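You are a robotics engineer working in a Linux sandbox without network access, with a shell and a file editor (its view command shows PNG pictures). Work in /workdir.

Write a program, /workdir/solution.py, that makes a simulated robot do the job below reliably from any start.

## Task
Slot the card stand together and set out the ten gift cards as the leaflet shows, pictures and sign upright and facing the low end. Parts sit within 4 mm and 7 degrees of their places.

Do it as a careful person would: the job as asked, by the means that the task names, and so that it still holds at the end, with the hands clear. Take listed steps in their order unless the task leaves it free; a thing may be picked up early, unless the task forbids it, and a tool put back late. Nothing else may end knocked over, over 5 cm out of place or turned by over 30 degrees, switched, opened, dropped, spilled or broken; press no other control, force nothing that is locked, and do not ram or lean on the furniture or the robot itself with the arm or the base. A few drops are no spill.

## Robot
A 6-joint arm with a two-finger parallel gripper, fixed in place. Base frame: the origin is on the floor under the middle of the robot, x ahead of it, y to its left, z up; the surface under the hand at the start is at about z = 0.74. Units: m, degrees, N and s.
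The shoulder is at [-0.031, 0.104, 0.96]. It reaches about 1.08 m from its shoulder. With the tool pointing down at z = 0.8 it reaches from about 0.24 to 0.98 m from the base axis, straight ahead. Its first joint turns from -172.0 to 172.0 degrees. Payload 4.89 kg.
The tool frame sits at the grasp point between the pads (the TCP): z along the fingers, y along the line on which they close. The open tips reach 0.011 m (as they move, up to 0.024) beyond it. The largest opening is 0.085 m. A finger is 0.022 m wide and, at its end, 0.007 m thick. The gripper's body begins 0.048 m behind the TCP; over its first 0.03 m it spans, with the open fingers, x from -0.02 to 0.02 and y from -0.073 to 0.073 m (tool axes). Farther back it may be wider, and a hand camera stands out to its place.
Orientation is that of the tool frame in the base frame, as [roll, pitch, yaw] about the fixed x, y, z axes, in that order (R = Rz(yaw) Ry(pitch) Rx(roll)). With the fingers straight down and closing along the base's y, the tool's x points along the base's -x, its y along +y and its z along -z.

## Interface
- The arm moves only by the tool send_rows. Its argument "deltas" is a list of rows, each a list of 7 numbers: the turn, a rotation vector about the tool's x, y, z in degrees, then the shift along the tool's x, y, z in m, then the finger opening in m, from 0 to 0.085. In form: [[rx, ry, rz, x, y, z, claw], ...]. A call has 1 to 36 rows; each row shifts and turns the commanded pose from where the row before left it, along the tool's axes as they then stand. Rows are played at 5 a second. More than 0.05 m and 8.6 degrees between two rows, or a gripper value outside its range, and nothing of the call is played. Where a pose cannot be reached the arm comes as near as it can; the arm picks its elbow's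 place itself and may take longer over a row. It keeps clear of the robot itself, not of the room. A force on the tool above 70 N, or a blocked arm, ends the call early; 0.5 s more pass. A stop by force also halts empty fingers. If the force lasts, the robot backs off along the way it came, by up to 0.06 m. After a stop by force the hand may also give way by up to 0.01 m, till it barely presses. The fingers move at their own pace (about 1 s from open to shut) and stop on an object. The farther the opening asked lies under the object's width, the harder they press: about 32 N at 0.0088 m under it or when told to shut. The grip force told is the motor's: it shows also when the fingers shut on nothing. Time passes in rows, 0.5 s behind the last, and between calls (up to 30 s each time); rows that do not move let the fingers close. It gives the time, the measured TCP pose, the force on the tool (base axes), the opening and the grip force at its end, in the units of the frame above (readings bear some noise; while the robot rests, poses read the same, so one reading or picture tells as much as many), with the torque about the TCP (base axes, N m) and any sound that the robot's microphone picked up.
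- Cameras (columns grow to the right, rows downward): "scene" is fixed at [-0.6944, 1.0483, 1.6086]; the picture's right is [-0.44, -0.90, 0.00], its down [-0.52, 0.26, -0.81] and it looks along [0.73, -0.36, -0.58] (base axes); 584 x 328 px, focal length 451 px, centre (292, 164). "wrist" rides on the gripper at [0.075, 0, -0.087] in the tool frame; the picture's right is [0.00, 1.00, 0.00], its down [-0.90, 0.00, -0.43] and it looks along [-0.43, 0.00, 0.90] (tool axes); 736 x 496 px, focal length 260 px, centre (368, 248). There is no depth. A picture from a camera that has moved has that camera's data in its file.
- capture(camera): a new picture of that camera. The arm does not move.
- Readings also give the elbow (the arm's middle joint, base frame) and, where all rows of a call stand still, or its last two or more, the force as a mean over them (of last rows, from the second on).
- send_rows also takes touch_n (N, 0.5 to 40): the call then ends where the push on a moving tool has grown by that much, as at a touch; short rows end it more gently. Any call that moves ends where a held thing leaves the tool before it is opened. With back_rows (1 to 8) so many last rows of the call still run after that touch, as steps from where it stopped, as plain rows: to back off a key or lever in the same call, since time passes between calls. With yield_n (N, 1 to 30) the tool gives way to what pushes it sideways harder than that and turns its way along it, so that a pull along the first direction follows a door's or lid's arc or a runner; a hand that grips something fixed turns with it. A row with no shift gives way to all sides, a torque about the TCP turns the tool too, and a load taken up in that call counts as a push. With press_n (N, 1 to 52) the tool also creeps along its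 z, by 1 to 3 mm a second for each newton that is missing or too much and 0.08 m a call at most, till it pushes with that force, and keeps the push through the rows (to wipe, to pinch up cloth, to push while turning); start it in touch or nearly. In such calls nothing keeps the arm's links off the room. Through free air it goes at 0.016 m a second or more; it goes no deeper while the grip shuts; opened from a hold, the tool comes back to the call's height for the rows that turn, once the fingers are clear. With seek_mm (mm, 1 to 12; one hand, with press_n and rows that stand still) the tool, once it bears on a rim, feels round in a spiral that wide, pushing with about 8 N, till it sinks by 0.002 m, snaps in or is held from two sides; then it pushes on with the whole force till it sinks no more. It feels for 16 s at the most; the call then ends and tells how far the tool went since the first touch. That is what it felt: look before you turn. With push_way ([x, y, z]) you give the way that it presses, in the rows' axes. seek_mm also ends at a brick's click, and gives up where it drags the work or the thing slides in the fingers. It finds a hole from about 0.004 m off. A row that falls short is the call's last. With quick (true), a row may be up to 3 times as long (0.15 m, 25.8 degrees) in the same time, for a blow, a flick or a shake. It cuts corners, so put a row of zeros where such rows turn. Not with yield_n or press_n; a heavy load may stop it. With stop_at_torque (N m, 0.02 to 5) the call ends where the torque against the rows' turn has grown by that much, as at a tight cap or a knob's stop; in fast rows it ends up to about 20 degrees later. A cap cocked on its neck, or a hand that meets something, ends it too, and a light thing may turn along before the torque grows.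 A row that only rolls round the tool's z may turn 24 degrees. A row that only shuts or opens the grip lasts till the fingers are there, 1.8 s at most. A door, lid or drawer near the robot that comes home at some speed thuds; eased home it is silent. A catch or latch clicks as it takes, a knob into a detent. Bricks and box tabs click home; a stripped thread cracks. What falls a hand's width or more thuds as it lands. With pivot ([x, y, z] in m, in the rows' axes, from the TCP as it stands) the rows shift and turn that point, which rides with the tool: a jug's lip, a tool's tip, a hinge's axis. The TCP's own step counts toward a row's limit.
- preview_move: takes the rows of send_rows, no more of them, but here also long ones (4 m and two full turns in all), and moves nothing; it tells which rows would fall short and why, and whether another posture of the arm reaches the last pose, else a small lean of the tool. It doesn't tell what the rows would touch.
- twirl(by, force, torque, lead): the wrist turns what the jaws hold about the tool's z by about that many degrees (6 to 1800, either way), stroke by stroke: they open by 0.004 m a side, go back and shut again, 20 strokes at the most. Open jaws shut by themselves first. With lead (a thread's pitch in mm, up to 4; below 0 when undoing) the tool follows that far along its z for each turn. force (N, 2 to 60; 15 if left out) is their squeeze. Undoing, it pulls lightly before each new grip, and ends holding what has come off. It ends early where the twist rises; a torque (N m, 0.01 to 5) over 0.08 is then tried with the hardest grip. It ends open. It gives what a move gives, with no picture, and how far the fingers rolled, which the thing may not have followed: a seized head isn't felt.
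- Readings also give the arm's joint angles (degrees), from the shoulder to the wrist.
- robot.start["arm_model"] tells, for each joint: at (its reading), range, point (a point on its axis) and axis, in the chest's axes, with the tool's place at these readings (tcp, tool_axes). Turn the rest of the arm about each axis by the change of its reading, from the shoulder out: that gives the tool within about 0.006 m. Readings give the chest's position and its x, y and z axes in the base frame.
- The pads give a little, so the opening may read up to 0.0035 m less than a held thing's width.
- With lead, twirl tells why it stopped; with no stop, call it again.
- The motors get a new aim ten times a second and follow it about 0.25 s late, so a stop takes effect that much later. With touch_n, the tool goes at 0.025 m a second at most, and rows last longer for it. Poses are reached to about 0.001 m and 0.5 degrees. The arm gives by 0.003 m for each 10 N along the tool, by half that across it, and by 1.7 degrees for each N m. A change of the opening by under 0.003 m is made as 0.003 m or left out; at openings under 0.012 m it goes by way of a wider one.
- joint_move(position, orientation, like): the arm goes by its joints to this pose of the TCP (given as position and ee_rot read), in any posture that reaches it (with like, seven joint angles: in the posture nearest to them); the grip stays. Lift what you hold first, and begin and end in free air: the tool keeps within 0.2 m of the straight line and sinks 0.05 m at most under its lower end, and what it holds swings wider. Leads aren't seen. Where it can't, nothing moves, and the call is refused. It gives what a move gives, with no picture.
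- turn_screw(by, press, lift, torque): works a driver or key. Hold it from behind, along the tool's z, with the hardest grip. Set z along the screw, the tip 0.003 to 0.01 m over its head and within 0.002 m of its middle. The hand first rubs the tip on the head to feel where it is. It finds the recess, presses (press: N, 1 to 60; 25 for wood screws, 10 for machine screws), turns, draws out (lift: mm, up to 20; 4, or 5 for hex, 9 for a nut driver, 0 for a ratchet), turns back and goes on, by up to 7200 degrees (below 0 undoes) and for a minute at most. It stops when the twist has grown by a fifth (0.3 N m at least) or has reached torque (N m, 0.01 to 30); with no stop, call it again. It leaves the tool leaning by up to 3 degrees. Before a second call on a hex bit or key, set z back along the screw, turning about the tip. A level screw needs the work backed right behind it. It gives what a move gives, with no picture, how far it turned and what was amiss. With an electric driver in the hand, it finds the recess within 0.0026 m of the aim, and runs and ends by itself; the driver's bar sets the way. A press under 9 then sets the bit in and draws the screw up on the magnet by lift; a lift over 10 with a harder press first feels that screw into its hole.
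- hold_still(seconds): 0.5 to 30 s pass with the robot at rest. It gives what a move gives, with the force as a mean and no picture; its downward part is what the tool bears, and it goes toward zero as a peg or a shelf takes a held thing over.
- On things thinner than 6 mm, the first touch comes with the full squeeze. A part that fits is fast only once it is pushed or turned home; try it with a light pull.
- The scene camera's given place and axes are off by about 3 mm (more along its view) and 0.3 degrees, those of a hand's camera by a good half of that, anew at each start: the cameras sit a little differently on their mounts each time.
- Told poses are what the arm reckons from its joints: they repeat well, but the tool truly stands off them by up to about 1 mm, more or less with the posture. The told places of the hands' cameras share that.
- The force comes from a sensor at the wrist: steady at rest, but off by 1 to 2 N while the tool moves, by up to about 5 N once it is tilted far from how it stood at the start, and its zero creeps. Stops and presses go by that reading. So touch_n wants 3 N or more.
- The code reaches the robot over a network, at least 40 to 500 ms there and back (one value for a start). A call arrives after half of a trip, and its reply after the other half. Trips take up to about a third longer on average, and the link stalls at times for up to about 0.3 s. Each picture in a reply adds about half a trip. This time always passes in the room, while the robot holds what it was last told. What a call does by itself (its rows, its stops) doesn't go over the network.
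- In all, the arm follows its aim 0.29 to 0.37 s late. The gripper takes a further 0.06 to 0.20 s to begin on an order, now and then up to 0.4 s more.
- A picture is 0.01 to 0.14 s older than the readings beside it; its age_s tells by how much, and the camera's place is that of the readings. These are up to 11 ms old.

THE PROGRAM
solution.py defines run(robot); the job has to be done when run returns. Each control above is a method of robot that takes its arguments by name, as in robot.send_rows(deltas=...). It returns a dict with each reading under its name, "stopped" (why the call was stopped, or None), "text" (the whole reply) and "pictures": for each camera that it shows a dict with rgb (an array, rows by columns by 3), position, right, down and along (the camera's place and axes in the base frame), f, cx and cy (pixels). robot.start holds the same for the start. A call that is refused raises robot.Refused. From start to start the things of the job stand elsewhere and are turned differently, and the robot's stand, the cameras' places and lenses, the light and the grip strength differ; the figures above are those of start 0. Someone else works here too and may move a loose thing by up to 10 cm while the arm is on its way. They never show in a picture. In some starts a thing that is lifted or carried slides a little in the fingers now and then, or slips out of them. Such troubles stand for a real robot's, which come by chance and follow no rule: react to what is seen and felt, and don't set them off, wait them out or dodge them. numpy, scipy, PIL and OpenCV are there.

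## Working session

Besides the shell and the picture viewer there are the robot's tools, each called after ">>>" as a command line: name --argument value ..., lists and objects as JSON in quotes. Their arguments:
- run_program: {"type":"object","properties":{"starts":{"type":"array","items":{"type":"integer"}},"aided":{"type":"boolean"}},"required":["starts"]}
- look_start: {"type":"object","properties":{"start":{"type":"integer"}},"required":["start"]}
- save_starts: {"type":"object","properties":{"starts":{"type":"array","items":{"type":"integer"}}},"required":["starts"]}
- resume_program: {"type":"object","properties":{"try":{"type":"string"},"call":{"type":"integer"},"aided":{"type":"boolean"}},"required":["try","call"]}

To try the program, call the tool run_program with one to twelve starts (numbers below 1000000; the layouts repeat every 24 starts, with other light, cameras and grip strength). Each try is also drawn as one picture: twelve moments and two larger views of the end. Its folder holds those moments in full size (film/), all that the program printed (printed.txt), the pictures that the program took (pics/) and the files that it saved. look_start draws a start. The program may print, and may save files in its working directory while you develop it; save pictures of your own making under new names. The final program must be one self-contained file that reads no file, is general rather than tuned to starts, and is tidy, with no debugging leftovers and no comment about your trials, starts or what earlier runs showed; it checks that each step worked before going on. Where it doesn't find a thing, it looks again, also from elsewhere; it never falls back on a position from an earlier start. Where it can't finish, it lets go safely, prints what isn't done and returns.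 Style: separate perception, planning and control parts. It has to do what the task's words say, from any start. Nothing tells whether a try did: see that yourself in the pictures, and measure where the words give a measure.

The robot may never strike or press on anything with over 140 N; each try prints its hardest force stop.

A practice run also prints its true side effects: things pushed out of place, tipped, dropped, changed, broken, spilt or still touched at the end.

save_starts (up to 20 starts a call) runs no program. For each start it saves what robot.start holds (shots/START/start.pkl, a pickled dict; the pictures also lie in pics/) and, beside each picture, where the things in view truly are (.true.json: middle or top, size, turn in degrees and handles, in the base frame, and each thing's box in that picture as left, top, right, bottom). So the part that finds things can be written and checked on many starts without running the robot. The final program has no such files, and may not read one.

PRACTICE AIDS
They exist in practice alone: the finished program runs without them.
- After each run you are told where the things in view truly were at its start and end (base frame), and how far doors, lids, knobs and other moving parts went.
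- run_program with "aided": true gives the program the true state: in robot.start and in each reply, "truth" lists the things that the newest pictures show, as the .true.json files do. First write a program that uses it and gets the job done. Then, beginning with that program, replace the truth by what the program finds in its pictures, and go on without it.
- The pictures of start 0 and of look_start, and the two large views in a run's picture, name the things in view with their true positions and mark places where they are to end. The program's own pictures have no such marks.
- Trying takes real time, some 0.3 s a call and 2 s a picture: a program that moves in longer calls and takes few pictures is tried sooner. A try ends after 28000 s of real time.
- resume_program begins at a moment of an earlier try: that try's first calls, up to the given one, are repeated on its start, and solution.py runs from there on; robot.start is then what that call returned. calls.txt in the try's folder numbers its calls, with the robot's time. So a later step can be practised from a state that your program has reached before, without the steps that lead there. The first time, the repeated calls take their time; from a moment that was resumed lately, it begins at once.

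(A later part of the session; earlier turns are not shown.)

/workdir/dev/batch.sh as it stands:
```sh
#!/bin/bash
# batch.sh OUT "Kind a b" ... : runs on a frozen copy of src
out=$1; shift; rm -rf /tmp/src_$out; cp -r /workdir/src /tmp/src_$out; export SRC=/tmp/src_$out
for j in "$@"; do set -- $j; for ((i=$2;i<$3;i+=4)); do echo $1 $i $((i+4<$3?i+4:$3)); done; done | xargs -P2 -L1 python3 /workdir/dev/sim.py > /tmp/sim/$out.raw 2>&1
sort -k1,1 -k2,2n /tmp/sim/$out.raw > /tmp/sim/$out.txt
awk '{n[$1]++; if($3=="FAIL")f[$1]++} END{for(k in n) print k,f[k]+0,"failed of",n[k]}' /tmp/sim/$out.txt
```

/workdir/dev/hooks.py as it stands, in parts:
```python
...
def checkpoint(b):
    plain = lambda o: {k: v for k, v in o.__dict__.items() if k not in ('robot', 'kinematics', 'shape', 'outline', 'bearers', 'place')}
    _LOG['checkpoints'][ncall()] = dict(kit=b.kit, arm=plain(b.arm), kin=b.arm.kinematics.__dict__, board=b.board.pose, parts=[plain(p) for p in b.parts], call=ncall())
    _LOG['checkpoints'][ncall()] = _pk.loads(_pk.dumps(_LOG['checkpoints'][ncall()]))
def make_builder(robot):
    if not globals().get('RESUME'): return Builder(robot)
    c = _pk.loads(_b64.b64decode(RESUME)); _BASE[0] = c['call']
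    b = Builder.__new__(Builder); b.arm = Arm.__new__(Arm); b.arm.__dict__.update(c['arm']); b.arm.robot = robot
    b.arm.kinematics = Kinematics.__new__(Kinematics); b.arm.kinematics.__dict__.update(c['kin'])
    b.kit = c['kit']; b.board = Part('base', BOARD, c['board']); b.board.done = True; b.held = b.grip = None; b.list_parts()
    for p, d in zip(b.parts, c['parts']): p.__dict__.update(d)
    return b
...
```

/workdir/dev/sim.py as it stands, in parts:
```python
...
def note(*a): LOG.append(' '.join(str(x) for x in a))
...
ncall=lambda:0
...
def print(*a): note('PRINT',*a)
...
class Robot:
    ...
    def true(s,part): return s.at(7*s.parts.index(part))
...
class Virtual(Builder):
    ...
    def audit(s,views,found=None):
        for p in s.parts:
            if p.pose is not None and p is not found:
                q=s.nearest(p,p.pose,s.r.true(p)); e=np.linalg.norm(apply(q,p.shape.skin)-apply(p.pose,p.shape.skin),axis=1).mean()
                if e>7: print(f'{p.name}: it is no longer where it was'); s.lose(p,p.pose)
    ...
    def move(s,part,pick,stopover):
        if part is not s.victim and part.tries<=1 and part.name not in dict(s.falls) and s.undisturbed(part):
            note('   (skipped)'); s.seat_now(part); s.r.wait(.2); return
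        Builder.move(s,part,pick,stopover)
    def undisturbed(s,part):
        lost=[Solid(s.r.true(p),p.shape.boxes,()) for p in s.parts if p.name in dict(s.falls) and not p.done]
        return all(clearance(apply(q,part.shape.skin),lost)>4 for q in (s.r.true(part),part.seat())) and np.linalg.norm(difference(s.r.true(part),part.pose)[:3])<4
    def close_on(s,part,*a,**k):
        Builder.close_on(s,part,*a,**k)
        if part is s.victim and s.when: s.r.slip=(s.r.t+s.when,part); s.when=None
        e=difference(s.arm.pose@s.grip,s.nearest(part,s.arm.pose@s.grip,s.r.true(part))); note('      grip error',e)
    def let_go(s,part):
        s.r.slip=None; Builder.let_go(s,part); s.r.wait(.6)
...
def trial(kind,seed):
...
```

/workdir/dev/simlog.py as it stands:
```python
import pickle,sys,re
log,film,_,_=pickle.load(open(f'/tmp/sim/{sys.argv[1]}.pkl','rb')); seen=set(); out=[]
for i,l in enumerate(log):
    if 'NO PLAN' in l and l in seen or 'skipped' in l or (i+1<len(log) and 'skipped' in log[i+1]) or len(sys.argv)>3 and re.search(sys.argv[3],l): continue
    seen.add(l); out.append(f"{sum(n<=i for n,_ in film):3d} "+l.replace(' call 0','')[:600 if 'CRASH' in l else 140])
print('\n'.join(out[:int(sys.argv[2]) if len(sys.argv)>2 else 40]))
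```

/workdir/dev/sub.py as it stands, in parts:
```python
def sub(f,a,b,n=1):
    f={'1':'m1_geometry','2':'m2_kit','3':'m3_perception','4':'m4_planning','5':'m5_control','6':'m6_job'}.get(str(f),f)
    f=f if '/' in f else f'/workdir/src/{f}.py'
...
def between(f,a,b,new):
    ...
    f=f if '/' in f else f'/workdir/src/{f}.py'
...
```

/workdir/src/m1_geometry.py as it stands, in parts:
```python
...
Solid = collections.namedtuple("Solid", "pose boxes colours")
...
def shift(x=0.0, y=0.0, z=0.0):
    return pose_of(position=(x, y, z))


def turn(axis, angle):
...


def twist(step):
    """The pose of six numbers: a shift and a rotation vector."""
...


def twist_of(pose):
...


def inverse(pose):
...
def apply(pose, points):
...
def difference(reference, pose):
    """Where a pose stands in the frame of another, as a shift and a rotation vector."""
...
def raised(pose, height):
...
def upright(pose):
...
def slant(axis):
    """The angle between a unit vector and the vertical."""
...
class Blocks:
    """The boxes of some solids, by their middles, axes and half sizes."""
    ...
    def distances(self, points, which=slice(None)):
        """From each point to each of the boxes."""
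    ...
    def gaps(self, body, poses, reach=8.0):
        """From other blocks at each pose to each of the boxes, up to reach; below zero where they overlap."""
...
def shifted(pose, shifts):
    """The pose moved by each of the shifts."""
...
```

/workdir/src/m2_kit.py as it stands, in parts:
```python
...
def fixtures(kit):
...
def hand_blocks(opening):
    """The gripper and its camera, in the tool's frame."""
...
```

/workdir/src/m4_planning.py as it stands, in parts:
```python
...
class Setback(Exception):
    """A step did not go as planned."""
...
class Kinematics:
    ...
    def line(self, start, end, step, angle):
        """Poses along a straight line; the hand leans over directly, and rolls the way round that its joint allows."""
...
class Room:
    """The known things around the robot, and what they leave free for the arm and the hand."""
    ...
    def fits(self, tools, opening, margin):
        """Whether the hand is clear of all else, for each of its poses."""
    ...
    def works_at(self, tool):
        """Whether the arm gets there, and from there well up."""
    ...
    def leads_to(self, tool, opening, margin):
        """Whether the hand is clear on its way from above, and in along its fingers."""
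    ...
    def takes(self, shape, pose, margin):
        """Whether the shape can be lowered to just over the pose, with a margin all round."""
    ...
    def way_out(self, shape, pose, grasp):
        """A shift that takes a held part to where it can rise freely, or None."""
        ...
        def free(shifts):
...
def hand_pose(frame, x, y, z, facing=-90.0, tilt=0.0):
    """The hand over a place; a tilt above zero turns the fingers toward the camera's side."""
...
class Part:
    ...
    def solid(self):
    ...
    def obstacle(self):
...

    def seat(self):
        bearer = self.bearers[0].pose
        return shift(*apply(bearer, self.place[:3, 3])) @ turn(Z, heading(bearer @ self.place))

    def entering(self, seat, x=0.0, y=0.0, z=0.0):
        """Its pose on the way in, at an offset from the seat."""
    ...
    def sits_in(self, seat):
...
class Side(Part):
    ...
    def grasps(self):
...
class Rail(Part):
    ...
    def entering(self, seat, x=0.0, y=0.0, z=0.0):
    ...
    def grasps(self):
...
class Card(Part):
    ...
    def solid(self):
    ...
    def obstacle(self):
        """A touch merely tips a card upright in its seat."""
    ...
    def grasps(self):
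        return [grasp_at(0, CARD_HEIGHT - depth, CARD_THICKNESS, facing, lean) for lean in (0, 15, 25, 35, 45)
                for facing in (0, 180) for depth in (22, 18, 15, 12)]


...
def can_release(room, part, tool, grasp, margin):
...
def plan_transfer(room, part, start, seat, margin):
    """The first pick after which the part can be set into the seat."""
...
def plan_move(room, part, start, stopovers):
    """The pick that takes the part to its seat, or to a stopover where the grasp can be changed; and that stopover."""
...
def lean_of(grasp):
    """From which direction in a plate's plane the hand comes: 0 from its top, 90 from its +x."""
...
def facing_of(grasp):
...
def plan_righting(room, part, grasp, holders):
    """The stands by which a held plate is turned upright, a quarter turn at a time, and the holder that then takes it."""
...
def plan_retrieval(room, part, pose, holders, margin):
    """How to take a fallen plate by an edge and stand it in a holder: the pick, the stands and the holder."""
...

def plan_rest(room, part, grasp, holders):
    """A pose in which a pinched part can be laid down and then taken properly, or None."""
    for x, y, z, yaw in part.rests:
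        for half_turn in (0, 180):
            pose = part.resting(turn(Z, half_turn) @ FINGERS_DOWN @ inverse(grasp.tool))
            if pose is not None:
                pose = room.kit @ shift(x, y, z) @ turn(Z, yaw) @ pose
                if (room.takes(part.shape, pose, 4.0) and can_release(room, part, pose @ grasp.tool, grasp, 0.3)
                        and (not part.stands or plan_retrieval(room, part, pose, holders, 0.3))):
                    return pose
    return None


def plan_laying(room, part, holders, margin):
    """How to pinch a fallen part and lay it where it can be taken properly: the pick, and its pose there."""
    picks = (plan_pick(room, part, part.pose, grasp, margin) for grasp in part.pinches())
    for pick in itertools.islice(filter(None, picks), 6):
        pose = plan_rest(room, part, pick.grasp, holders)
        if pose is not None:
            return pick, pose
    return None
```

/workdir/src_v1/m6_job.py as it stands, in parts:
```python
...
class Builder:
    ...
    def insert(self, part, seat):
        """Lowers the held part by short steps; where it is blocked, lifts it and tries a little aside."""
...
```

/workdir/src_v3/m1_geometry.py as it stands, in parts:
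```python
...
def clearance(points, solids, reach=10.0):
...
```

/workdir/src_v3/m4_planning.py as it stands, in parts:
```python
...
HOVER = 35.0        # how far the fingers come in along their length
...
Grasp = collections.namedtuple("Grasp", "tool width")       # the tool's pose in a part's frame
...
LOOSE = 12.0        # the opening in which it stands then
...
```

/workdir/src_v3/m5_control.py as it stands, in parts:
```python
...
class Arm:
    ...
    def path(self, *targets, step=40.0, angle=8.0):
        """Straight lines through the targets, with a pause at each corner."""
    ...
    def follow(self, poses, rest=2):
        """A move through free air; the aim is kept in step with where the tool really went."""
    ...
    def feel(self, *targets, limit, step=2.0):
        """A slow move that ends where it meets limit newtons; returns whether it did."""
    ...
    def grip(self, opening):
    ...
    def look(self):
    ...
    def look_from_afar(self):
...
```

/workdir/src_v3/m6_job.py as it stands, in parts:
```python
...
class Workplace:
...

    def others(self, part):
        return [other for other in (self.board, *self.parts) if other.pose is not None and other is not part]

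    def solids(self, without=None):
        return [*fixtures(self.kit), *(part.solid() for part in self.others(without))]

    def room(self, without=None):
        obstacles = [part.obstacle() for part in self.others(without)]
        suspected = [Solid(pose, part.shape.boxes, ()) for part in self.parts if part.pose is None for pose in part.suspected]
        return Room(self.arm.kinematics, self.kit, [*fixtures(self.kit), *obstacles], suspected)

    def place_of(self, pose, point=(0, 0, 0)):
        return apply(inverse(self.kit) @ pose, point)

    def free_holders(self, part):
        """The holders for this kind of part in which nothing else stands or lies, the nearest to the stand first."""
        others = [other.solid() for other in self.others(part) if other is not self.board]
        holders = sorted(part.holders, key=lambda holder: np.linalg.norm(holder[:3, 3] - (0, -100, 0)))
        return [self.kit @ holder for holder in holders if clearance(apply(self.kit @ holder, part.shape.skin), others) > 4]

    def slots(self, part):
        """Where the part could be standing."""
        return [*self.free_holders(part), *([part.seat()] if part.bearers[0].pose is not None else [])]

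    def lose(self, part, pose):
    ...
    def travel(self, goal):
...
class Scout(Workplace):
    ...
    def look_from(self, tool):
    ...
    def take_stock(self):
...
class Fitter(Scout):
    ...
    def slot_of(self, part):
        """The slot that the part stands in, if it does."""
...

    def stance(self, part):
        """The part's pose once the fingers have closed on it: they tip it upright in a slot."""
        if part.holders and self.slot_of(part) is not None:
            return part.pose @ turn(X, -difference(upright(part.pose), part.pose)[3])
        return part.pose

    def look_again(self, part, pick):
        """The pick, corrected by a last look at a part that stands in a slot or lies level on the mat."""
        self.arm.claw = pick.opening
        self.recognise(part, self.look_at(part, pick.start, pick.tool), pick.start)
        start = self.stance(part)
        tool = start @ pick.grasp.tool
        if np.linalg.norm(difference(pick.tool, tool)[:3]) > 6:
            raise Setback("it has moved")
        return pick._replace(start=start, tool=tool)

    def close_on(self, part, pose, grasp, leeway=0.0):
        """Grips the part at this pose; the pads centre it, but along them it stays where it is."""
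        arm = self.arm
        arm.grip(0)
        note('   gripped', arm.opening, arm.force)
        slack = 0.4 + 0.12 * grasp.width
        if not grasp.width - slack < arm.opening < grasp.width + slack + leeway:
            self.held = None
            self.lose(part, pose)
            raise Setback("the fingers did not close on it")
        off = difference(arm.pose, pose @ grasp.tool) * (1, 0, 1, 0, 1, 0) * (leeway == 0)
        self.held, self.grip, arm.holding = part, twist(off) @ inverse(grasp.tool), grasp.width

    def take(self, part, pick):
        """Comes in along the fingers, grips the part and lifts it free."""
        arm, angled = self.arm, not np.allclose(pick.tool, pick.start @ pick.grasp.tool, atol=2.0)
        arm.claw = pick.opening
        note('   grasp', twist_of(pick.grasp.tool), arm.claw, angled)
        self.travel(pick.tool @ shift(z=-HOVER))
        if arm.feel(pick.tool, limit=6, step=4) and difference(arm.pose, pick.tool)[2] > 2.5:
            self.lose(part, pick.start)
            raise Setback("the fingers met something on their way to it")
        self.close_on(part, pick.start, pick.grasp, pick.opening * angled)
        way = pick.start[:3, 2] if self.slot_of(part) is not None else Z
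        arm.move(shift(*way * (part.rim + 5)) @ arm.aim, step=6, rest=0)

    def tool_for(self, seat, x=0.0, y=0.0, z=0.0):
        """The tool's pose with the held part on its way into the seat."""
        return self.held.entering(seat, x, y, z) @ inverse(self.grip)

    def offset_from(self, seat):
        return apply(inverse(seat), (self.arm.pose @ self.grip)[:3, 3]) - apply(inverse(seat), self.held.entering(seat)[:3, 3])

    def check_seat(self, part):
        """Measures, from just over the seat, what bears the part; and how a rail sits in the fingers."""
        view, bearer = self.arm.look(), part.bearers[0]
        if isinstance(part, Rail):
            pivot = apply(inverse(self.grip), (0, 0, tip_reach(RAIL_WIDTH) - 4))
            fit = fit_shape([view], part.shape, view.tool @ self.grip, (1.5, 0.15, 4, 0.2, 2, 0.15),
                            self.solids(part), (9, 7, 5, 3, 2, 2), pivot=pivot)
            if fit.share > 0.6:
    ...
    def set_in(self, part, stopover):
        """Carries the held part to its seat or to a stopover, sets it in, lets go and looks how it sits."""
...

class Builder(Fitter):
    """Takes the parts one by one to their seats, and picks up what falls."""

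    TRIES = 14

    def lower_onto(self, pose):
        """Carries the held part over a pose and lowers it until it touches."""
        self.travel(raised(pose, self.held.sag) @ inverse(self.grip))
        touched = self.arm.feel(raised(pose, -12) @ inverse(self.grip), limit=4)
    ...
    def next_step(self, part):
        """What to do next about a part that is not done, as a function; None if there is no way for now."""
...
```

```bash
cd /workdir && cat > /tmp/edit1.py <<'EOF'
import sys; sys.path.insert(0,'dev')
from sub import *
between(6,"    def free_holders(self, part):","    def slots(self, part):",'''    def free_holders(self, part):
        """The holders for this kind of part in which nothing else stands or lies, the nearest to the stand first."""
        others = Blocks([other.solid() for other in self.others(part)])
        holders = sorted(part.holders, key=lambda holder: np.linalg.norm(holder[:3, 3] - (0, -100, 0)))
        return [self.kit @ holder for holder in holders if others.gaps(part.shape.blocks, self.kit @ holder).min() > 4]

''')
between(6,"    def room(self, without=None):","    def place_of",'''    def room(self, *without):
        obstacles = [part.obstacle() for part in self.others(*without)]
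        suspected = [Solid(pose, part.shape.boxes, ()) for part in self.parts if part.pose is None for pose in part.suspected]
        return Room(self.arm.kinematics, self.kit, [*fixtures(self.kit), *obstacles], suspected)

''')
between(6,"    def others(self, part):","    def solids(",'''    def others(self, *parts):
        return [other for other in (self.board, *self.parts) if other.pose is not None and other not in parts]

''')
between(6,"    def stance(self, part):","    def look_again",'''    def is_settled(self, part):
        """Whether the part stands the right way up in a slot or, if it has no holders, lies level."""
        if part.holders:
            return part.oriented and self.slot_of(part) is not None
        return slant(part.pose[:3, 2]) < 3

    def stance(self, part):
        """The part's pose once the fingers have closed on it: they tip it upright in a slot."""
        if part.holders and self.slot_of(part) is not None:
            return part.pose @ turn(X, -difference(upright(part.pose), part.pose)[3])
        return part.pose

''')
between(6,"    def close_on(","    def tool_for",'''    def close_on(self, part, pose, grasp, leeway=0.0):
        """Grips the part at this pose; the pads centre it, but along them it stays where it is."""
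        arm = self.arm
        arm.grip(0)
        note('   gripped', arm.opening, arm.force)
        self.held, self.grip = part, inverse(arm.pose) @ pose
        self.check_grip(grasp.width, leeway)
        off = difference(arm.pose, pose @ grasp.tool) * (1, 0, 1, 0, 1, 0)
        self.grip, arm.holding = twist(off) @ inverse(grasp.tool), grasp.width

    def check_grip(self, width, leeway=0.0):
        slack = 0.4 + 0.12 * width
        if not width - slack < self.arm.opening < width + slack + leeway:
            self.arm.holding = None
            raise Setback("the fingers did not close on it")

    def reach_round(self, part, pick):
        """Comes in along the fingers, till they are on both sides of the part."""
        arm = self.arm
        arm.claw = pick.opening
        note('   grasp', twist_of(pick.grasp.tool), arm.claw, 'way', pick.way[-1], len(pick.way), pick.lead)
        self.travel(pick.tool @ shift(z=-HOVER))
        part.failures.append(pick.tool)
        if arm.feel(pick.tool, limit=6, step=4) and difference(arm.pose, pick.tool)[2] > 2.5:
            self.lose(part, pick.start)
            raise Setback("the fingers met something on their way to it")

    def take(self, part, pick):
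        """Grips the part, lets it swing into line with the fingers if it lies askew, and takes it free."""
        arm, settled = self.arm, self.is_settled(part)
        self.reach_round(part, pick)
        *swing, free = shifted(arm.aim, pick.way)
        if pick.lead:
            arm.feel(*swing[:pick.lead], limit=8, step=4)
        start = arm.aim @ inverse(pick.grasp.tool) if swing else pick.start
        self.close_on(part, start, pick.grasp, 0.0 if settled else pick.opening)
        if swing[pick.lead:]:
            arm.feel(*swing[pick.lead:], limit=10, step=4)
        if settled:
            arm.move(free, step=6, rest=0)
        elif arm.feel(free, limit=8, step=4) and np.linalg.norm(difference(arm.pose, free)[:3]) > 5:
            arm.holding = None
            raise Setback("it is caught")
        note('   lifted', arm.opening)
        self.check_grip(pick.grasp.width, 0.5)
        part.failures = []

''')
between(6,"class Builder(Fitter):",None,'''class Handler(Fitter):
    """The steps by which a part gets from one place to another."""

    def move(self, part, pick, stopover):
        self.take(part, self.look_again(part, pick) if self.is_settled(part) else pick)
        self.set_in(part, stopover)

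    def lower_onto(self, pose):
        """Carries the held part over a pose and lowers it until it touches."""
        self.travel(raised(pose, self.held.sag) @ inverse(self.grip))
        touched = self.arm.feel(raised(pose, -12) @ inverse(self.grip), limit=4)
        note('   lowered', touched, (self.arm.pose @ self.grip)[2, 3] - pose[2, 3])

    def stand_up(self, part, stands, holder):
        """Stands the held plate on its edges and swings the loose fingers round it, till it can go into the holder."""
        arm = self.arm
        for pose, swing in stands:
            note('   stand', twist_of(inverse(self.kit) @ pose), lean_of(swing[0]), lean_of(swing[-1]))
            self.lower_onto(pose)
            arm.grip(LOOSE)
            tools = [arm.aim, *(pose @ grasp.tool for grasp in swing)]
            arm.follow([tool for a, b in zip(tools, tools[1:]) for tool in arm.kinematics.line(a, b, 10.0, 8.0)])
            self.close_on(part, pose, swing[-1])
        self.set_in(part, holder)

    def retrieve(self, part, pick, stands, holder):
        self.take(part, pick)
        self.stand_up(part, stands, holder)

    def put_down(self, part, pose):
        self.lower_onto(pose)
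        self.let_go(part)
        self.lose(part, pose)

    def lay_down(self, part, pick, pose):
        self.take(part, pick)
        self.put_down(part, pose)

    def put_aside(self, part):
        """Takes a part that did not go in to where it can be gripped afresh."""
        arm, room, holders = self.arm, self.room(part), self.free_holders(part)
        grasp = Grasp(inverse(self.grip), arm.holding)
        arm.move(raised(arm.aim, part.rim + 5), step=6)
        righting = part.stands and plan_righting(room, part, grasp, holders)
        rest = None if righting else plan_rest(room, part, grasp, holders)
        if righting:
            self.stand_up(part, *righting)
        elif rest is not None:
            self.put_down(part, rest)
        else:
            raise Setback("there is no place to put it")

    def back_off(self):
        """After a setback: puts what is held somewhere safe, and draws the hand back."""
        arm, part = self.arm, self.held
        if part and arm.holding:
            try:
                self.put_aside(part)
                return
            except Setback as setback:
                print(f"{part.name}: {setback}")
        if self.held:
            if arm.holding:
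                arm.feel(raised(arm.aim, -150), limit=4, step=4)
            self.lose(part, arm.pose @ self.grip)
            self.held = None
        arm.grip(max(arm.claw, arm.opening + 8) if arm.claw < 20 else arm.claw)
        arm.feel(arm.aim @ shift(z=-25), limit=10, step=5)


class Builder(Handler):
    """Takes the parts one by one to their seats, and picks up what falls."""

    TRIES = 16

    def placing(self, part):
        """The step that takes a settled part to its seat, or nearer to it."""
        stopovers = [holder for holder in self.free_holders(part) if not part.sits_in(holder)]
        plan = plan_move(self.room(part), part, self.stance(part), stopovers)
        return plan and functools.partial(self.move, part, *plan)

    def gathering(self, part, room, margin, due):
        """The step that gets a part from where it has fallen to where it can be taken properly, or to its seat if due."""
        holders = self.free_holders(part)
        if part.stands:
            plan = plan_retrieval(room, part, part.pose, holders, margin)
            if plan:
                return functools.partial(self.retrieve, part, *plan)
        else:
            for target in [None] * due + holders:
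                pick = plan_transfer(room, part, part.pose, part.seat() if target is None else target, margin)
                if pick:
                    return functools.partial(self.move, part, pick, target)
        plan = plan_laying(room, part, holders, margin)
        return plan and functools.partial(self.lay_down, part, *plan)

    def parking(self, part, stray):
        """The step that takes a settled part well away from a stray one."""
        room, start = self.room(part), self.stance(part)
        if not part.holders:
            plan = plan_laying(room, part, [], MARGINS[-1], away_from=stray)
            return plan and functools.partial(self.lay_down, part, *plan)
        holders = sorted(self.free_holders(part), key=lambda holder: -stray.distance(part.shape, holder))
        targets = [holder for holder in holders if stray.distance(part.shape, holder) > stray.distance(part.shape, start) + 30]
        targets += [None] * (not part.done and all(bearer.done for bearer in part.bearers))
        for target in targets:
            pick = plan_transfer(room, part, start, part.seat() if target is None else target, MARGINS[-1])
            if pick:
                return functools.partial(self.move, part, pick, target)
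        return None

    def unblocking(self, part, margin, due):
        """The step that takes away one of the fewest parts that keep the hand from a stray one."""
        near = [other for other in self.others(part, self.board) if not isinstance(other, Side) and other.tries < self.TRIES
                and self.is_settled(other) and part.distance(other.shape, other.pose) < 70]
        near.sort(key=lambda other: (isinstance(other, Rail), part.distance(other.shape, other.pose)))

        def borne(blockers):
            return [other for other in self.parts if other.done and other.bearers[0] in blockers and other not in blockers]

        def helps(blockers):
            return self.gathering(part, self.room(part, *blockers, *borne(blockers)), margin, due)

        if not near or not helps(near):
            return None
        for other in near[::-1]:
            if helps([blocker for blocker in near if blocker is not other]):
                near.remove(other)
        note('   blockers', [other.name for other in (*borne(near), *near)])
        for other in (*borne(near), *near):
            step = not borne([other]) and self.parking(other, part)
            if step:
                return functools.partial(self.unblock, part, step)
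        return None

    def unblock(self, part, step):
        """Takes a part away from a stray one, which may settle anew."""
        step.args[0].done = False
        try:
            step()
        finally:
            self.lose(part, part.pose)

    def recovery(self, part, due):
        for margin in MARGINS:
            step = self.gathering(part, self.room(part), margin, due) or self.unblocking(part, margin, due)
            if step:
                return step
        return None

    def steps(self):
        """What can be done, the most pressing first: to find what is lost, to gather what has fallen, to go on."""
        left = [part for part in self.parts if not part.done and part.tries < self.TRIES]
        ready = [part for part in left if all(bearer.done for bearer in part.bearers)]
        for part in left:
            if part.pose is None:
                yield functools.partial(self.search, part)
        for part in left:
            if not self.is_settled(part):
                yield self.recovery(part, part in ready[:1])
                note('NO PLAN', part.name, twist_of(inverse(self.kit) @ part.pose))
        for part in ready:
            if self.is_settled(part):
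                yield self.placing(part)
                yield self.recovery(part, True) if not part.holders or not part.sits_in(self.slot_of(part)) else None
                note('NO PLAN (settled)', part.name, twist_of(inverse(self.kit) @ part.pose))
        for part in left:
            if part.failures:
                part.failures = []
                yield functools.partial(self.search, part)

    def work(self):
        """Does the next step; returns whether there was one."""
        for part in self.parts:
            part.done = (all(bearer.done for bearer in part.bearers) and part.oriented and part.sits_in(part.seat()))
        step = next(filter(None, self.steps()), None)
        if step:
            part = step.args[0]
            checkpoint(self)
            note(f'== {part.name} {step.func.__name__} call {ncall()}')
            part.tries += 1
            try:
                step()
            except Setback as setback:
                print(f"{(self.held or part).name}: {setback}")
                part.tries += 5 * ("not found" in str(setback))
                self.back_off()
        return step is not None

    def build(self):
        if self.kit is None:
            self.take_stock()
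        for _ in range(3):
            while self.work():
                pass
            done = [part.done for part in self.parts]
            self.arm.claw = 85.0
            self.audit([self.look_from(hand_pose(self.kit, *place)) for place in ((-60, -150, 200, -90, -20), (60, -150, 200, -90, -20), (0, -10, 260, -90, 0))])
            if done == [part.done for part in self.parts]:
                break
        print("not done:", [part.name for part in self.parts if not part.done])


def run(robot):
    builder = make_builder(robot)
    try:
        builder.build()
    except Setback as setback:
        print("STOP", setback)
        builder.arm.look(); builder.arm.look_from_afar()
''')
sub(4,'''    def seat(self):
        bearer = self.bearers[0].pose
''','''    def distance(self, shape, pose):
        """How far a shape at a pose is from it."""
        return self.shape.blocks.distances(apply(inverse(self.pose) @ pose, shape.skin)).min()

    def seat(self):
        bearer = self.bearers[0].pose
''')
sub(4,"def plan_rest(room, part, grasp, holders):","def plan_rest(room, part, grasp, holders, away_from=None):")
sub(4,'''                        and (not part.stands or plan_retrieval''','''                        and (away_from is None or away_from.distance(part.shape, pose) > 50)
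                        and (not part.stands or plan_retrieval''')
sub(4,"def plan_laying(room, part, holders, margin):","def plan_laying(room, part, holders, margin, away_from=None):")
sub(4,"plan_rest(room, part, pick.grasp, holders)","plan_rest(room, part, pick.grasp, holders, away_from)")
sub('dev/sim.py',"return all(clearance(apply(q,part.shape.skin),lost)>4 for q in (s.r.true(part),part.seat())) and","return (not lost or Blocks(lost).gaps(part.shape.blocks,[s.r.true(part),part.seat()]).min()>4) and")
sub('dev/sim.py',"if part is not s.victim and part.tries<=1 and part.name","if stopover is None and part is not s.victim and part.tries<=1 and part.name")
EOF
python3 /tmp/edit1.py && cat dev/t_plan.py && mkdir -p /tmp/sim && timeout 500 python3 dev/sim.py Card 0 4
```

```text
import sys; sys.path.insert(0,'/workdir/dev')
from lg import *
import json,time,types
note=lambda *a:None
exec(open('/workdir/src/m6_job.py').read())
def truekit(s):
    for t in json.load(open(f'/workdir/shots/{s}/pics/000_scene.true.json'))['things']:
        if t['name']=='blue gift card': return shift(t['centre'][0]*1000,t['centre'][1]*1000,767)@turn(Z,t['yaw'])@shift(235.5,181.2,0)
names='blue green white red orange teal black purple pink yellow'.split()
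def world(s):
    d=pickle.load(open(f'/workdir/shots/{s}/start.pkl','rb'))
    b=Builder.__new__(Builder); b.arm=types.SimpleNamespace(kinematics=Kinematics(d)); b.kit=truekit(s); b.board=Part('base',BOARD,b.kit); b.board.done=True; b.list_parts()
    for p in b.parts:
        if isinstance(p,Card): p.pose=b.kit@CARD_HOLDERS[names.index(p.name.split()[0])]@turn(X,-4)
        if isinstance(p,Rail):
            t=[t for t in json.load(open(f'/workdir/shots/{s}/pics/000_scene.true.json'))['things'] if t['name']==p.name][0]
            p.pose=shift(*np.array(t['centre'])*1000)@shift(z=10)@turn(Z,t['yaw'])
    return b
if __name__=='__main__':
  for s in map(int,sys.argv[1:]):
    b=world(s); out=[]; t0=time.time()
    for p in b.parts:
        st=b.next_step(p)
        if st and st.func.__name__=='move':
            _,pick,stop=st.args
            g=pick.grasp.tool; tip=apply(g,(0,0,tip_reach(pick.grasp.width))); lean=lean_of(pick.grasp)
            out.append(f"{p.name[:3]}:{tip[0]:.0f},{tip[2]:.0f},f{facing_of(pick.grasp)},l{lean:.0f},o{pick.opening:.0f}"+('' if stop is None else ' RELAY'+str(difference(b.kit,stop)[:2].round())))
        else: out.append(p.name+' FAIL '+str(st and st.func.__name__))
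        p.pose=p.seat()@turn(X,-3 if isinstance(p,Card) else 0); p.done=True
    print(s,round(time.time()-t0,1),' '.join(out))
Card 0 FAIL teal card  ([41, -8, 44], 101, 11) msUsRm NO PLAN ['yellow ca'] 29N 34s
Card 1 ok   orange car ([-235, -73, 1], 0, 90) msRsm   28N 29s
Card 2 FAIL white card ([34, 29, 44], 88, 2) msRm NO PLAN ['orange ca'] 28N 55s
Card 3 ok   red card   ([-176, 37, 9], 153, 63) msRm   29N 19s
```

```bash
cd /workdir && python3 dev/simlog.py Card0 50 'feel|lowered'; echo; python3 dev/simlog.py Card2 40 'feel|lowered'
```

```text
  0 == teal card move
  1    grasp [  0.   0. 101. 180.   0.   0.] 30.0 way [-0. -0. 18.] 1 0
  4    gripped 1.692840263424468 [ 0.1 -0.   0.1]
  4       grip error [-0.3  0.   0.   0.   0.1 -0. ]
  5    lifted 1.6928818041569298
  5    SLIP at [ 17.4 -27.6 125.1]
  6 PRINT teal card: it slipped out of the fingers
  8 == teal card search
  9    FOUND teal card [40.7 -8.3 43.7] normal slant 101 up slant 11
  9    blockers ['orange card']
  9 == teal card unblock
 10    grasp [  0.   0.  95. 180.   0.   0.] 14.0 way [ 0.  0. 18.] 1 0
 13    gripped 1.6928310497358767 [ 0.  -0.   0.1]
 13       grip error [-0.2  0.  -0.1  0.  -0.   0. ]
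 14    lifted 1.6928817900763682
 19 released orange card [-0.3 -0.5  0.2 -6.4 -0.  -0. ] True
 19 == teal card search
 20    FOUND teal card [41.2 -7.9 43.9] normal slant 102 up slant 12
 20 == teal card retrieve
 20    grasp [  0.   0.  97. 180.   0.   0.] 16.4 way [-31.1  -0.2  33.2] 4 3
 24    gripped 1.7002756788763995 [0.5 0.4 2.2]
 24       grip error [-0.3  0.3 -2.7  0.2  0.1  0. ]
 25    lifted 1.6928882769015126
 25    stand [ -88. -124.  -12.    0.    0.    0.] -0.0 -0.0
 30    gripped 1.6928304273974126 [-0.  -0.   0.2]
 30       grip error [-0.2  0.  -0.  -0.   0.   0. ]
 35 released teal card [-0.1 -0.1  0.3 -4.   0.1  0. ] True
 35 == teal card move
 36    grasp [  0.   0. 101. 180.   0.   0.] 30.0 way [ 0. -0. 18.] 1 0
 39    gripped 1.692899984219231 [-0.1 -0.   0.1]
 39       grip error [ 0.2 -0.  -0.3 -0.  -0.2  0. ]
 40    lifted 1.6928817883994565
 46 released teal card [ 0.3 -0.3 -0.  -3.1 -0.2  0.2] True
 46 == pink card move
 47    grasp [  6.2   0.   90.2 178.5   0.  -23.5] 30.0 way [-0. -0. 18.] 1 0
 50    gripped 1.6928459663386477 [0. 0. 0.]
 50       grip error [ 0.2  0.  -0.   0.  -0.2  0. ]
 51    lifted 1.6928812282220727
 56 released pink card [-0.1 -0.2  0.2 -6.1 -0.1  0.3] True
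 56 == pink card move
 57    grasp [  0.   0. 101. 180.   0.   0.] 30.0 way [-0.  0. 18.] 1 0
 60    gripped 1.6928875226235882 [ 0.1 -0.   0.1]
 60       grip error [ 0.4  0.  -0.3  0.  -0.3  0. ]
 61    lifted 1.6928817875499402
 67 released pink card [ 0.4 -0.2  0.3 -4.   0.2 -0.1] True
 67 NO PLAN (settled) yellow card [-335.   65.   -9.   -3.    0.    0.]
 70 PRINT not done: ['yellow card']

  0 == white card move
  1    grasp [  0.   0.  91. 180.   0.   0.] 30.0 way [-0. -0. 18.] 1 0
  4    gripped 1.69287880568908 [ 0.  -0.  -0.1]
  4       grip error [ 0.2  0.  -0.1  0.  -0.1 -0. ]
  5    lifted 1.6928818052665937
  5    SLIP at [  8.4  34.1 195.8]
  6 PRINT white card: it slipped out of the fingers
  8 == white card search
  9    FOUND white card [34.3 28.7 44.3] normal slant 88 up slant 2
  9 == white card retrieve
  9    grasp [  0.    0.  102.7 180.    0.    0. ] 11.5 way [-38.4  -4.6  60.7] 1 0
 12    gripped 1.6197386463956087 [-0.   0.  -0.1]
 12       grip error [-1.2 -0.2 -5.3 -0.1  0.9  0. ]
 13    lifted 1.6197411541621414
 13    stand [ -88. -124.  -12.    0.    0.    0.] -0.0 -0.0
 18    gripped 1.69288130387797 [-0.   0.  -0.1]
 18       grip error [-1.1  0.   0.  -0.   0.  -0. ]
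 29 released white card [-0.  -0.1  0.1 -4.   0.1  0.3] True
 29 == white card move
 30    grasp [  0.   0.  91. 180.   0.   0.] 30.0 way [ 0. -0. 18.] 1 0
 33    gripped 1.692857178464065 [0. 0. 0.]
 33       grip error [ 0.3  0.   0.1  0.  -0.   0. ]
 34    lifted 1.692881790602765
 40 released white card [ 0.3 -0.2  0.4 -4.3 -0.2 -0. ] True
 40 NO PLAN (settled) orange card [-235.   65.   -9.   -3.    0.    0.]
 40 == pink card move
 41    grasp [  6.2   0.   90.2 178.5   0.  -23.5] 30.0 way [-0. -0. 18.] 1 0
 44    gripped 1.6930752169144179 [0.5 0.  0. ]
 44       grip error [-0.   0.  -0.3  0.  -0.2 -0. ]
 45    lifted 1.6928812266553417
 50 released pink card [-0.3 -0.1  0.2 -4.1  0.2  0.4] True
 50 == pink card move
 51    grasp [  0.   0. 101. 180.   0.   0.] 30.0 way [ 0.  -0.1 18. ] 1 0
 54    gripped 1.6928794936464087 [-0.  -0.  -0.1]
 54       grip error [-0.1  0.   0.  -0.   0.   0. ]
 55    lifted 1.692881788818002
 61 released pink card [-0.1  0.1  0.3 -3.9  0.1 -0.1] True
 61 == yellow card move
 62    grasp [ 10.2   0.   88.8 175.7   0.  -39. ] 30.0 way [-0. -0. 18.] 1 0
 65    gripped 1.6928548350189907 [ 0.1 -0.  -0. ]
```

```bash
cd /workdir && ./build.sh src/m6_job.py dev/hooks.py && python3 - <<'EOF'
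import sys; sys.path.insert(0,'dev')
from sub import *
sub('dev/t_plan.py',"st=b.next_step(p)","st=b.placing(p)")
EOF
time python3 dev/t_plan.py 0 1 2 3 4 5 6 7 8 9 10 11 12 13 14 15 16 17 18 19 20 21 22 23 | sed 's/sid[^ ]* //g' | cut -c1-520 | grep -o '^[0-9]* [0-9.]*\|[a-z]* [a-z]* FAIL\|[a-z]*:[^ ]* RELAY' | tr '\n' ' '
```

```text
0 3.2 pin:0,67,f0,l15,o30 RELAY yel:0,67,f0,l25,o30 RELAY 1 4.1 ora:0,67,f180,l15,o30 RELAY pin:0,67,f0,l15,o30 RELAY yel:0,67,f0,l25,o30 RELAY 2 1.4 yel:0,67,f0,l15,o30 RELAY 3 4.8 ora:0,67,f180,l15,o30 RELAY pin:0,67,f0,l15,o30 RELAY yel:0,67,f0,l35,o30 RELAY 4 4.8 ora:0,67,f180,l15,o30 RELAY pin:0,67,f0,l15,o30 RELAY yel:0,67,f0,l25,o30 RELAY 5 5.5 pur:0,67,f0,l-0,o30 RELAY ora:0,67,f180,l15,o30 RELAY pin:0,67,f0,l15,o30 RELAY yel:0,74,f0,l35,o30 RELAY 6 1.3 yel:0,67,f0,l15,o30 RELAY 7 1.8 yel:0,67,f0,l15,o30 RELAY 8 4.8 pur:0,67,f0,l-0,o30 RELAY ora:0,67,f180,l15,o30 RELAY pin:0,67,f0,l15,o30 RELAY yel:0,74,f0,l35,o30 RELAY 9 0.2 10 3.1 pin:0,67,f0,l15,o30 RELAY yel:0,67,f0,l25,o30 RELAY 11 5.1 ora:0,67,f180,l15,o30 RELAY pin:0,67,f0,l15,o30 RELAY yel:0,67,f0,l35,o30 RELAY 12 4.5 ora:0,67,f180,l15,o30 RELAY pin:0,67,f0,l15,o30 RELAY yel:0,67,f0,l35,o30 RELAY 13 5.0 pur:0,67,f0,l-0,o30 RELAY ora:0,67,f180,l15,o30 RELAY pin:0,67,f0,l15,o30 RELAY yel:0,74,f0,l35,o30 RELAY 14 4.8 ora:0,67,f180,l15,o30 RELAY pin:0,67,f0,l15,o30 RELAY yel:0,67,f0,l35,o30 RELAY 15 4.9 ora:0,67,f180,l15,o30 RELAY pin:0,67,f0,l15,o30 RELAY yel:0,67,f0,l35,o30 RELAY 16 1.1 yel:0,67,f0,l15,o30 RELAY 17 2.1 pin:0,67,f0,l-0,o30 RELAY yel:0,67,f0,l15,o30 RELAY 18 5.0 pur:0,67,f0,l-0,o30 RELAY ora:0,67,f180,l15,o30 RELAY pin:0,67,f0,l15,o30 RELAY yel:0,74,f0,l35,o30 RELAY 19 1.7 yel:0,67,f0,l15,o30 RELAY 20 4.6 ora:0,67,f180,l15,o30 RELAY pin:0,67,f0,l15,o30 RELAY yel:0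,67,f0,l25,o30 RELAY 21 4.9 ora:0,67,f180,l15,o30 RELAY pin:0,67,f0,l15,o30 RELAY yel:0,74,f0,l35,o30 RELAY 22 1.2 yel:0,67,f0,l15,o30 RELAY 23 3.1 pin:0,67,f0,l15,o30 RELAY yel:0,67,f0,l25,o30 RELAY 
real	1m23.625s
user	1m23.456s
sys	0m0.093s
```

```bash
cd /workdir && cat > /tmp/d.py <<'EOF'
import sys; sys.path.insert(0,'/workdir/dev')
import sim; from sim import *
from builtins import print
b=trial('Card',0); p=[q for q in b.parts if q.name=='yellow card'][0]; room=b.room(p); start=b.stance(p)
print(room.takes(p.shape,raised(p.seat(),p.rim),-1.0), len(b.free_holders(p)))
for g in p.grasps()[::4]:
    t=start@g.tool
    print(lean_of(g),facing_of(g),room.fits(t,g.width,.2),room.leads_to(t,30,1.5),room.works_at(t),room.way_out(p.shape,start,g),can_release(room,p,p.entering(p.seat())@g.tool,g,.3),[can_release(room,p,p.entering(h)@g.tool,g,.3) for h in b.free_holders(p)[:4]])
print([(q.name,q.done) for q in b.parts])
EOF
python3 /tmp/d.py
```

```text
True 10
-0.0 0 [ True] True False [-0. -0. 18.] False [np.True_, np.True_, np.True_, np.True_]
-8.592990582998206e-31 180 [ True] True False [-0. -0. 18.] False [np.True_, np.True_, np.True_, np.True_]
14.999999999999998 0 [ True] True False [-0. -0. 18.] False [np.True_, np.True_, np.True_, np.False_]
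14.999999999999998 180 [ True] True False [-0. -0. 18.] False [np.True_, np.True_, np.True_, np.True_]
25.000000000000004 0 [ True] True True [-0. -0. 18.] False [np.True_, np.True_, np.True_, np.False_]
25.000000000000004 180 [ True] True True [-0. -0. 18.] False [np.True_, np.True_, np.True_, np.False_]
35.0 0 [ True] False False [-0. -0. 18.] False [np.True_, np.False_, np.True_, np.False_]
35.0 180 [ True] True False [-0. -0. 18.] False [np.True_, np.True_, np.True_, np.False_]
45.0 0 [ True] False False [-0. -0. 18.] False [np.True_, np.False_, np.True_, np.False_]
45.0 180 [ True] True False [-0. -0. 18.] False [np.True_, np.False_, np.True_, np.False_]
[('left side', np.True_), ('right side', np.True_), ('socket rail', np.True_), ('four slot rail', np.True_), ('three slot rail', np.True_), ('red card', np.True_), ('black card', np.True_), ('white card', np.True_), ('blue card', np.True_), ('purple card', np.True_), ('orange card', np.True_), ('teal card', np.True_), ('pink card', np.True_), ('green card', np.True_), ('yellow card', np.False_), ('left butterfly', np.True_), ('right butterfly', np.True_), ('sign', np.True_)]
```

```bash
cd /workdir && cat > /tmp/d.py <<'EOF'
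import sys; sys.path.insert(0,'/workdir/dev')
import sim; from sim import *
from builtins import print
orig=Builder.placing
def placing(b,p):
    r=orig(b,p)
    if not r:
        room=b.room(p); start=b.stance(p)
        print(p.name,room.takes(p.shape,raised(p.seat(),p.rim),-1.0), len(b.free_holders(p)))
        for g in p.grasps()[::2]:
            t=start@g.tool; u=p.entering(p.seat())@g.tool
            print(round(lean_of(g)),facing_of(g),room.fits(t,g.width,.2),room.leads_to(t,30,1.5),room.works_at(t),'seat',room.blocks.gaps(hand_blocks(2.),shifted(u,[0*Z,*RISE[:5]])).min(1),room.blocks.gaps(hand_blocks(10.),[u@shift(z=-HOVER*s) for s in (0,.2,.5,1)]).min(1),room.works_at(u))
        sys.exit()
    return r
Builder.placing=placing
b=trial('Card',0)
EOF
python3 /tmp/d.py
```

```text
yellow card True 10
0 0 [ True] True False seat [-2.4  1.4  5.3  8.   8.   8. ] [-4.4 -0.5  5.4  8. ] True
0 0 [ True] True False seat [1.9 5.7 8.  8.  8.  8. ] [-0.5  3.5  8.   8. ] True
0 180 [ True] True False seat [-2.4  1.4  5.3  8.   8.   8. ] [-4.4 -0.5  5.4  8. ] True
0 180 [ True] True False seat [1.9 5.7 8.  8.  8.  8. ] [-0.5  3.5  8.   8. ] True
15 0 [ True] True False seat [-6.  -2.1  1.8  7.1  8.   8. ] [-7.6 -3.7  2.1  8. ] True
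15 0 [ True] True False seat [-1.6  2.3  6.2  8.   8.   8. ] [-3.6  0.3  6.1  8. ] True
15 180 [ True] True False seat [-6.  -2.1  1.8  7.1  8.   8. ] [-7.6 -3.7  2.1  8. ] True
15 180 [ True] True False seat [-1.6  2.3  6.2  8.   8.   8. ] [-3.6  0.3  6.1  8. ] True
25 0 [ True] True True seat [-10.1  -6.   -2.    3.4   8.    8. ] [-11.3  -7.5  -1.8   7.7] True
25 0 [ True] True True seat [-5.5 -1.5  2.6  8.   8.   8. ] [-7.1 -3.3  2.4  8. ] True
25 180 [ True] True True seat [-10.1  -6.   -2.    3.4   8.    8. ] [-11.3  -7.5  -1.8   7.7] True
25 180 [ True] True True seat [-5.5 -1.5  2.6  8.   8.   8. ] [-7.1 -3.3  2.4  8. ] True
35 0 [ True] True False seat [-15.8 -11.6  -7.3  -1.6   5.5   8. ] [-16.6 -12.9  -7.4   1.7] True
35 0 [ True] True True seat [-11.   -6.7  -2.4   3.3   8.    8. ] [-12.1  -8.5  -3.    6.2] True
35 180 [ True] True False seat [-15.8 -11.6  -7.3  -1.6   5.5   8. ] [-16.6 -12.9  -7.4   1.7] True
35 180 [ True] True True seat [-11.   -6.7  -2.4   3.3   8.    8. ] [-12.1  -8.5  -3.    6.2] True
45 0 [ True] False False seat [-19.6 -16.8 -14.1  -8.3  -0.6   8. ] [-19.9 -16.  -10.1  -0.3] True
45 0 [ True] True False seat [-16.5 -13.7  -9.2  -3.1   4.6   8. ] [-17.1 -13.2  -7.3   2.5] True
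45 180 [ True] True False seat [-19.6 -16.8 -14.1  -8.3  -0.6   8. ] [-19.9 -16.  -10.1  -0.3] True
45 180 [ True] True False seat [-16.5 -13.7  -9.2  -3.1   4.6   8. ] [-17.1 -13.2  -7.3   2.5] True
```

```bash
cd /workdir && python3 - <<'EOF'
import sys; sys.path.insert(0,'dev')
from sub import *
sub(4,"for depth in (22, 18, 15, 12)]","for depth in (22, 18, 15, 12, 10)]")
sub('dev/sim.py',"if stopover is None and part is not s.victim and part.tries<=1 and part.name","if not s.unblocking_now and part is not s.victim and part.tries<=1 and part.name")
sub('dev/sim.py',"    def undisturbed(s,part):","""    unblocking_now=False
    def unblock(s,part,step):
        s.unblocking_now=True
        try: Builder.unblock(s,part,step)
        finally: s.unblocking_now=False
    def undisturbed(s,part):""")
EOF
time dev/batch.sh b1 "Card 0 40"; cat /tmp/sim/b1.txt
```

```text
Card 4 failed of 40
Card 0 ok   teal card  ([41, -8, 44], 101, 11) msUsRm   29N 15s
Card 1 ok   orange car ([-235, -73, 1], 0, 90) msRsm   27N 12s
Card 2 ok   white card ([34, 29, 44], 88, 2) msRm   27N 12s
Card 3 ok   red card   ([-176, 37, 9], 153, 63) msRm   29N 11s
Card 4 ok   yellow car ([-303, -52, 0], 0, 90) msRsm NO PLAN  28N 11s
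Card 5 ok   green card ([-168, -54, 9], 140, 90) msRm   28N 9s
Card 6 FAIL orange car ([-15, 78, 1], 179, 89) ms NO PLAN ['orange ca'] 29N 7s
Card 7 ok   teal card  ([14, -33, 28], 1, 89) msRsRm   28N 21s
Card 8 ok   blue card  ([-201, -124, 32], 104, 14) msRm   29N 8s
Card 9 ok   green card ([0, -41, 60], 84, 6) ms   28N 2s
Card 10 ok   yellow car ([-336, 65, 35], 90, 0) msmm   28N 5s
Card 11 FAIL black card ([-27, 91, 0], 169, 101) ms NO PLAN ['black car'] 27N 9s
Card 12 ok   white card ([-234, -54, 36], 96, 6) msm   27N 4s
Card 13 ok   green card ([0, -41, 59], 83, 7) ms   28N 2s
Card 14 ok   green card ([-60, -57, 45], 91, 1) msRm   28N 7s
Card 15 ok   teal card  ([-334, -183, 36], 90, 1) msm   28N 3s
Card 16 ok   orange car ([-235, 65, 35], 91, 1) mssmm NO PLAN  28N 35s
Card 17 ok   green card ([-153, -69, 14], 146, 56) msRm   28N 14s
Card 18 FAIL blue card  ([-208, -8, 0], 162, 88) ms NO PLAN ['blue card'] 29N 23s
Card 19 ok   purple car ([-58, 12, 114], 100, 10) msRm   29N 12s
Card 20 FAIL white card ([-189, -121, 112], 90, 20) msRsRsRsRsRsRsRs no longer ['white car'] 23N 25s
Card 21 ok   pink card  ([-68, -32, 60], 96, 6) ms   24N 3s
Card 22 ok   blue card  ([-103, 6, 101], 84, 6) ms   29N 4s
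Card 23 ok   teal card  ([-1, -41, 59], 84, 6) msRm   28N 10s
Card 24 ok   blue card  ([-205, 10, 1], 179, 90) msRm   28N 13s
Card 25 ok   black card ([-334, -125, 35], 84, 6) msm   27N 7s
Card 26 ok   purple car ([-228, -51, 1], 1, 89) msUsRsRm   27N 22s
Card 27 ok   teal card  ([-35, -57, 24], 146, 56) msRm   28N 10s
Card 28 ok   green card ([-182, -62, -1], 165, 87) msRm   28N 11s
Card 29 ok   red card   ([-235, -2, 35], 84, 6) msm   26N 4s
Card 30 ok   white card ([69, 56, 144], 88, 2) ms   27N 2s
Card 31 ok   yellow car ([-336, 65, 35], 90, 0) msmm   28N 5s
Card 32 ok   black card ([-16, 58, 156], 102, 12) msRm   29N 9s
Card 33 ok   purple car ([-275, -18, 23], 129, 39) msRm   29N 9s
Card 34 ok   red card   ([-68, 57, 143], 89, 1) ms   26N 3s
Card 35 ok   blue card  ([-235, -188, 36], 83, 7) msm   28N 4s
Card 36 ok   black card ([-248, -63, 31], 103, 13) msUsUsRsRsRm   28N 27s
Card 37 ok   pink card  ([-235, -64, 36], 83, 7) msm   27N 4s
Card 38 ok   purple car ([-336, -54, 35], 97, 7) msmm   29N 6s
Card 39 ok   orange car ([-9, 28, 45], 82, 8) msUsRm   29N 15s
real	3m46.304s
user	6m57.783s
sys	0m0.867s
```

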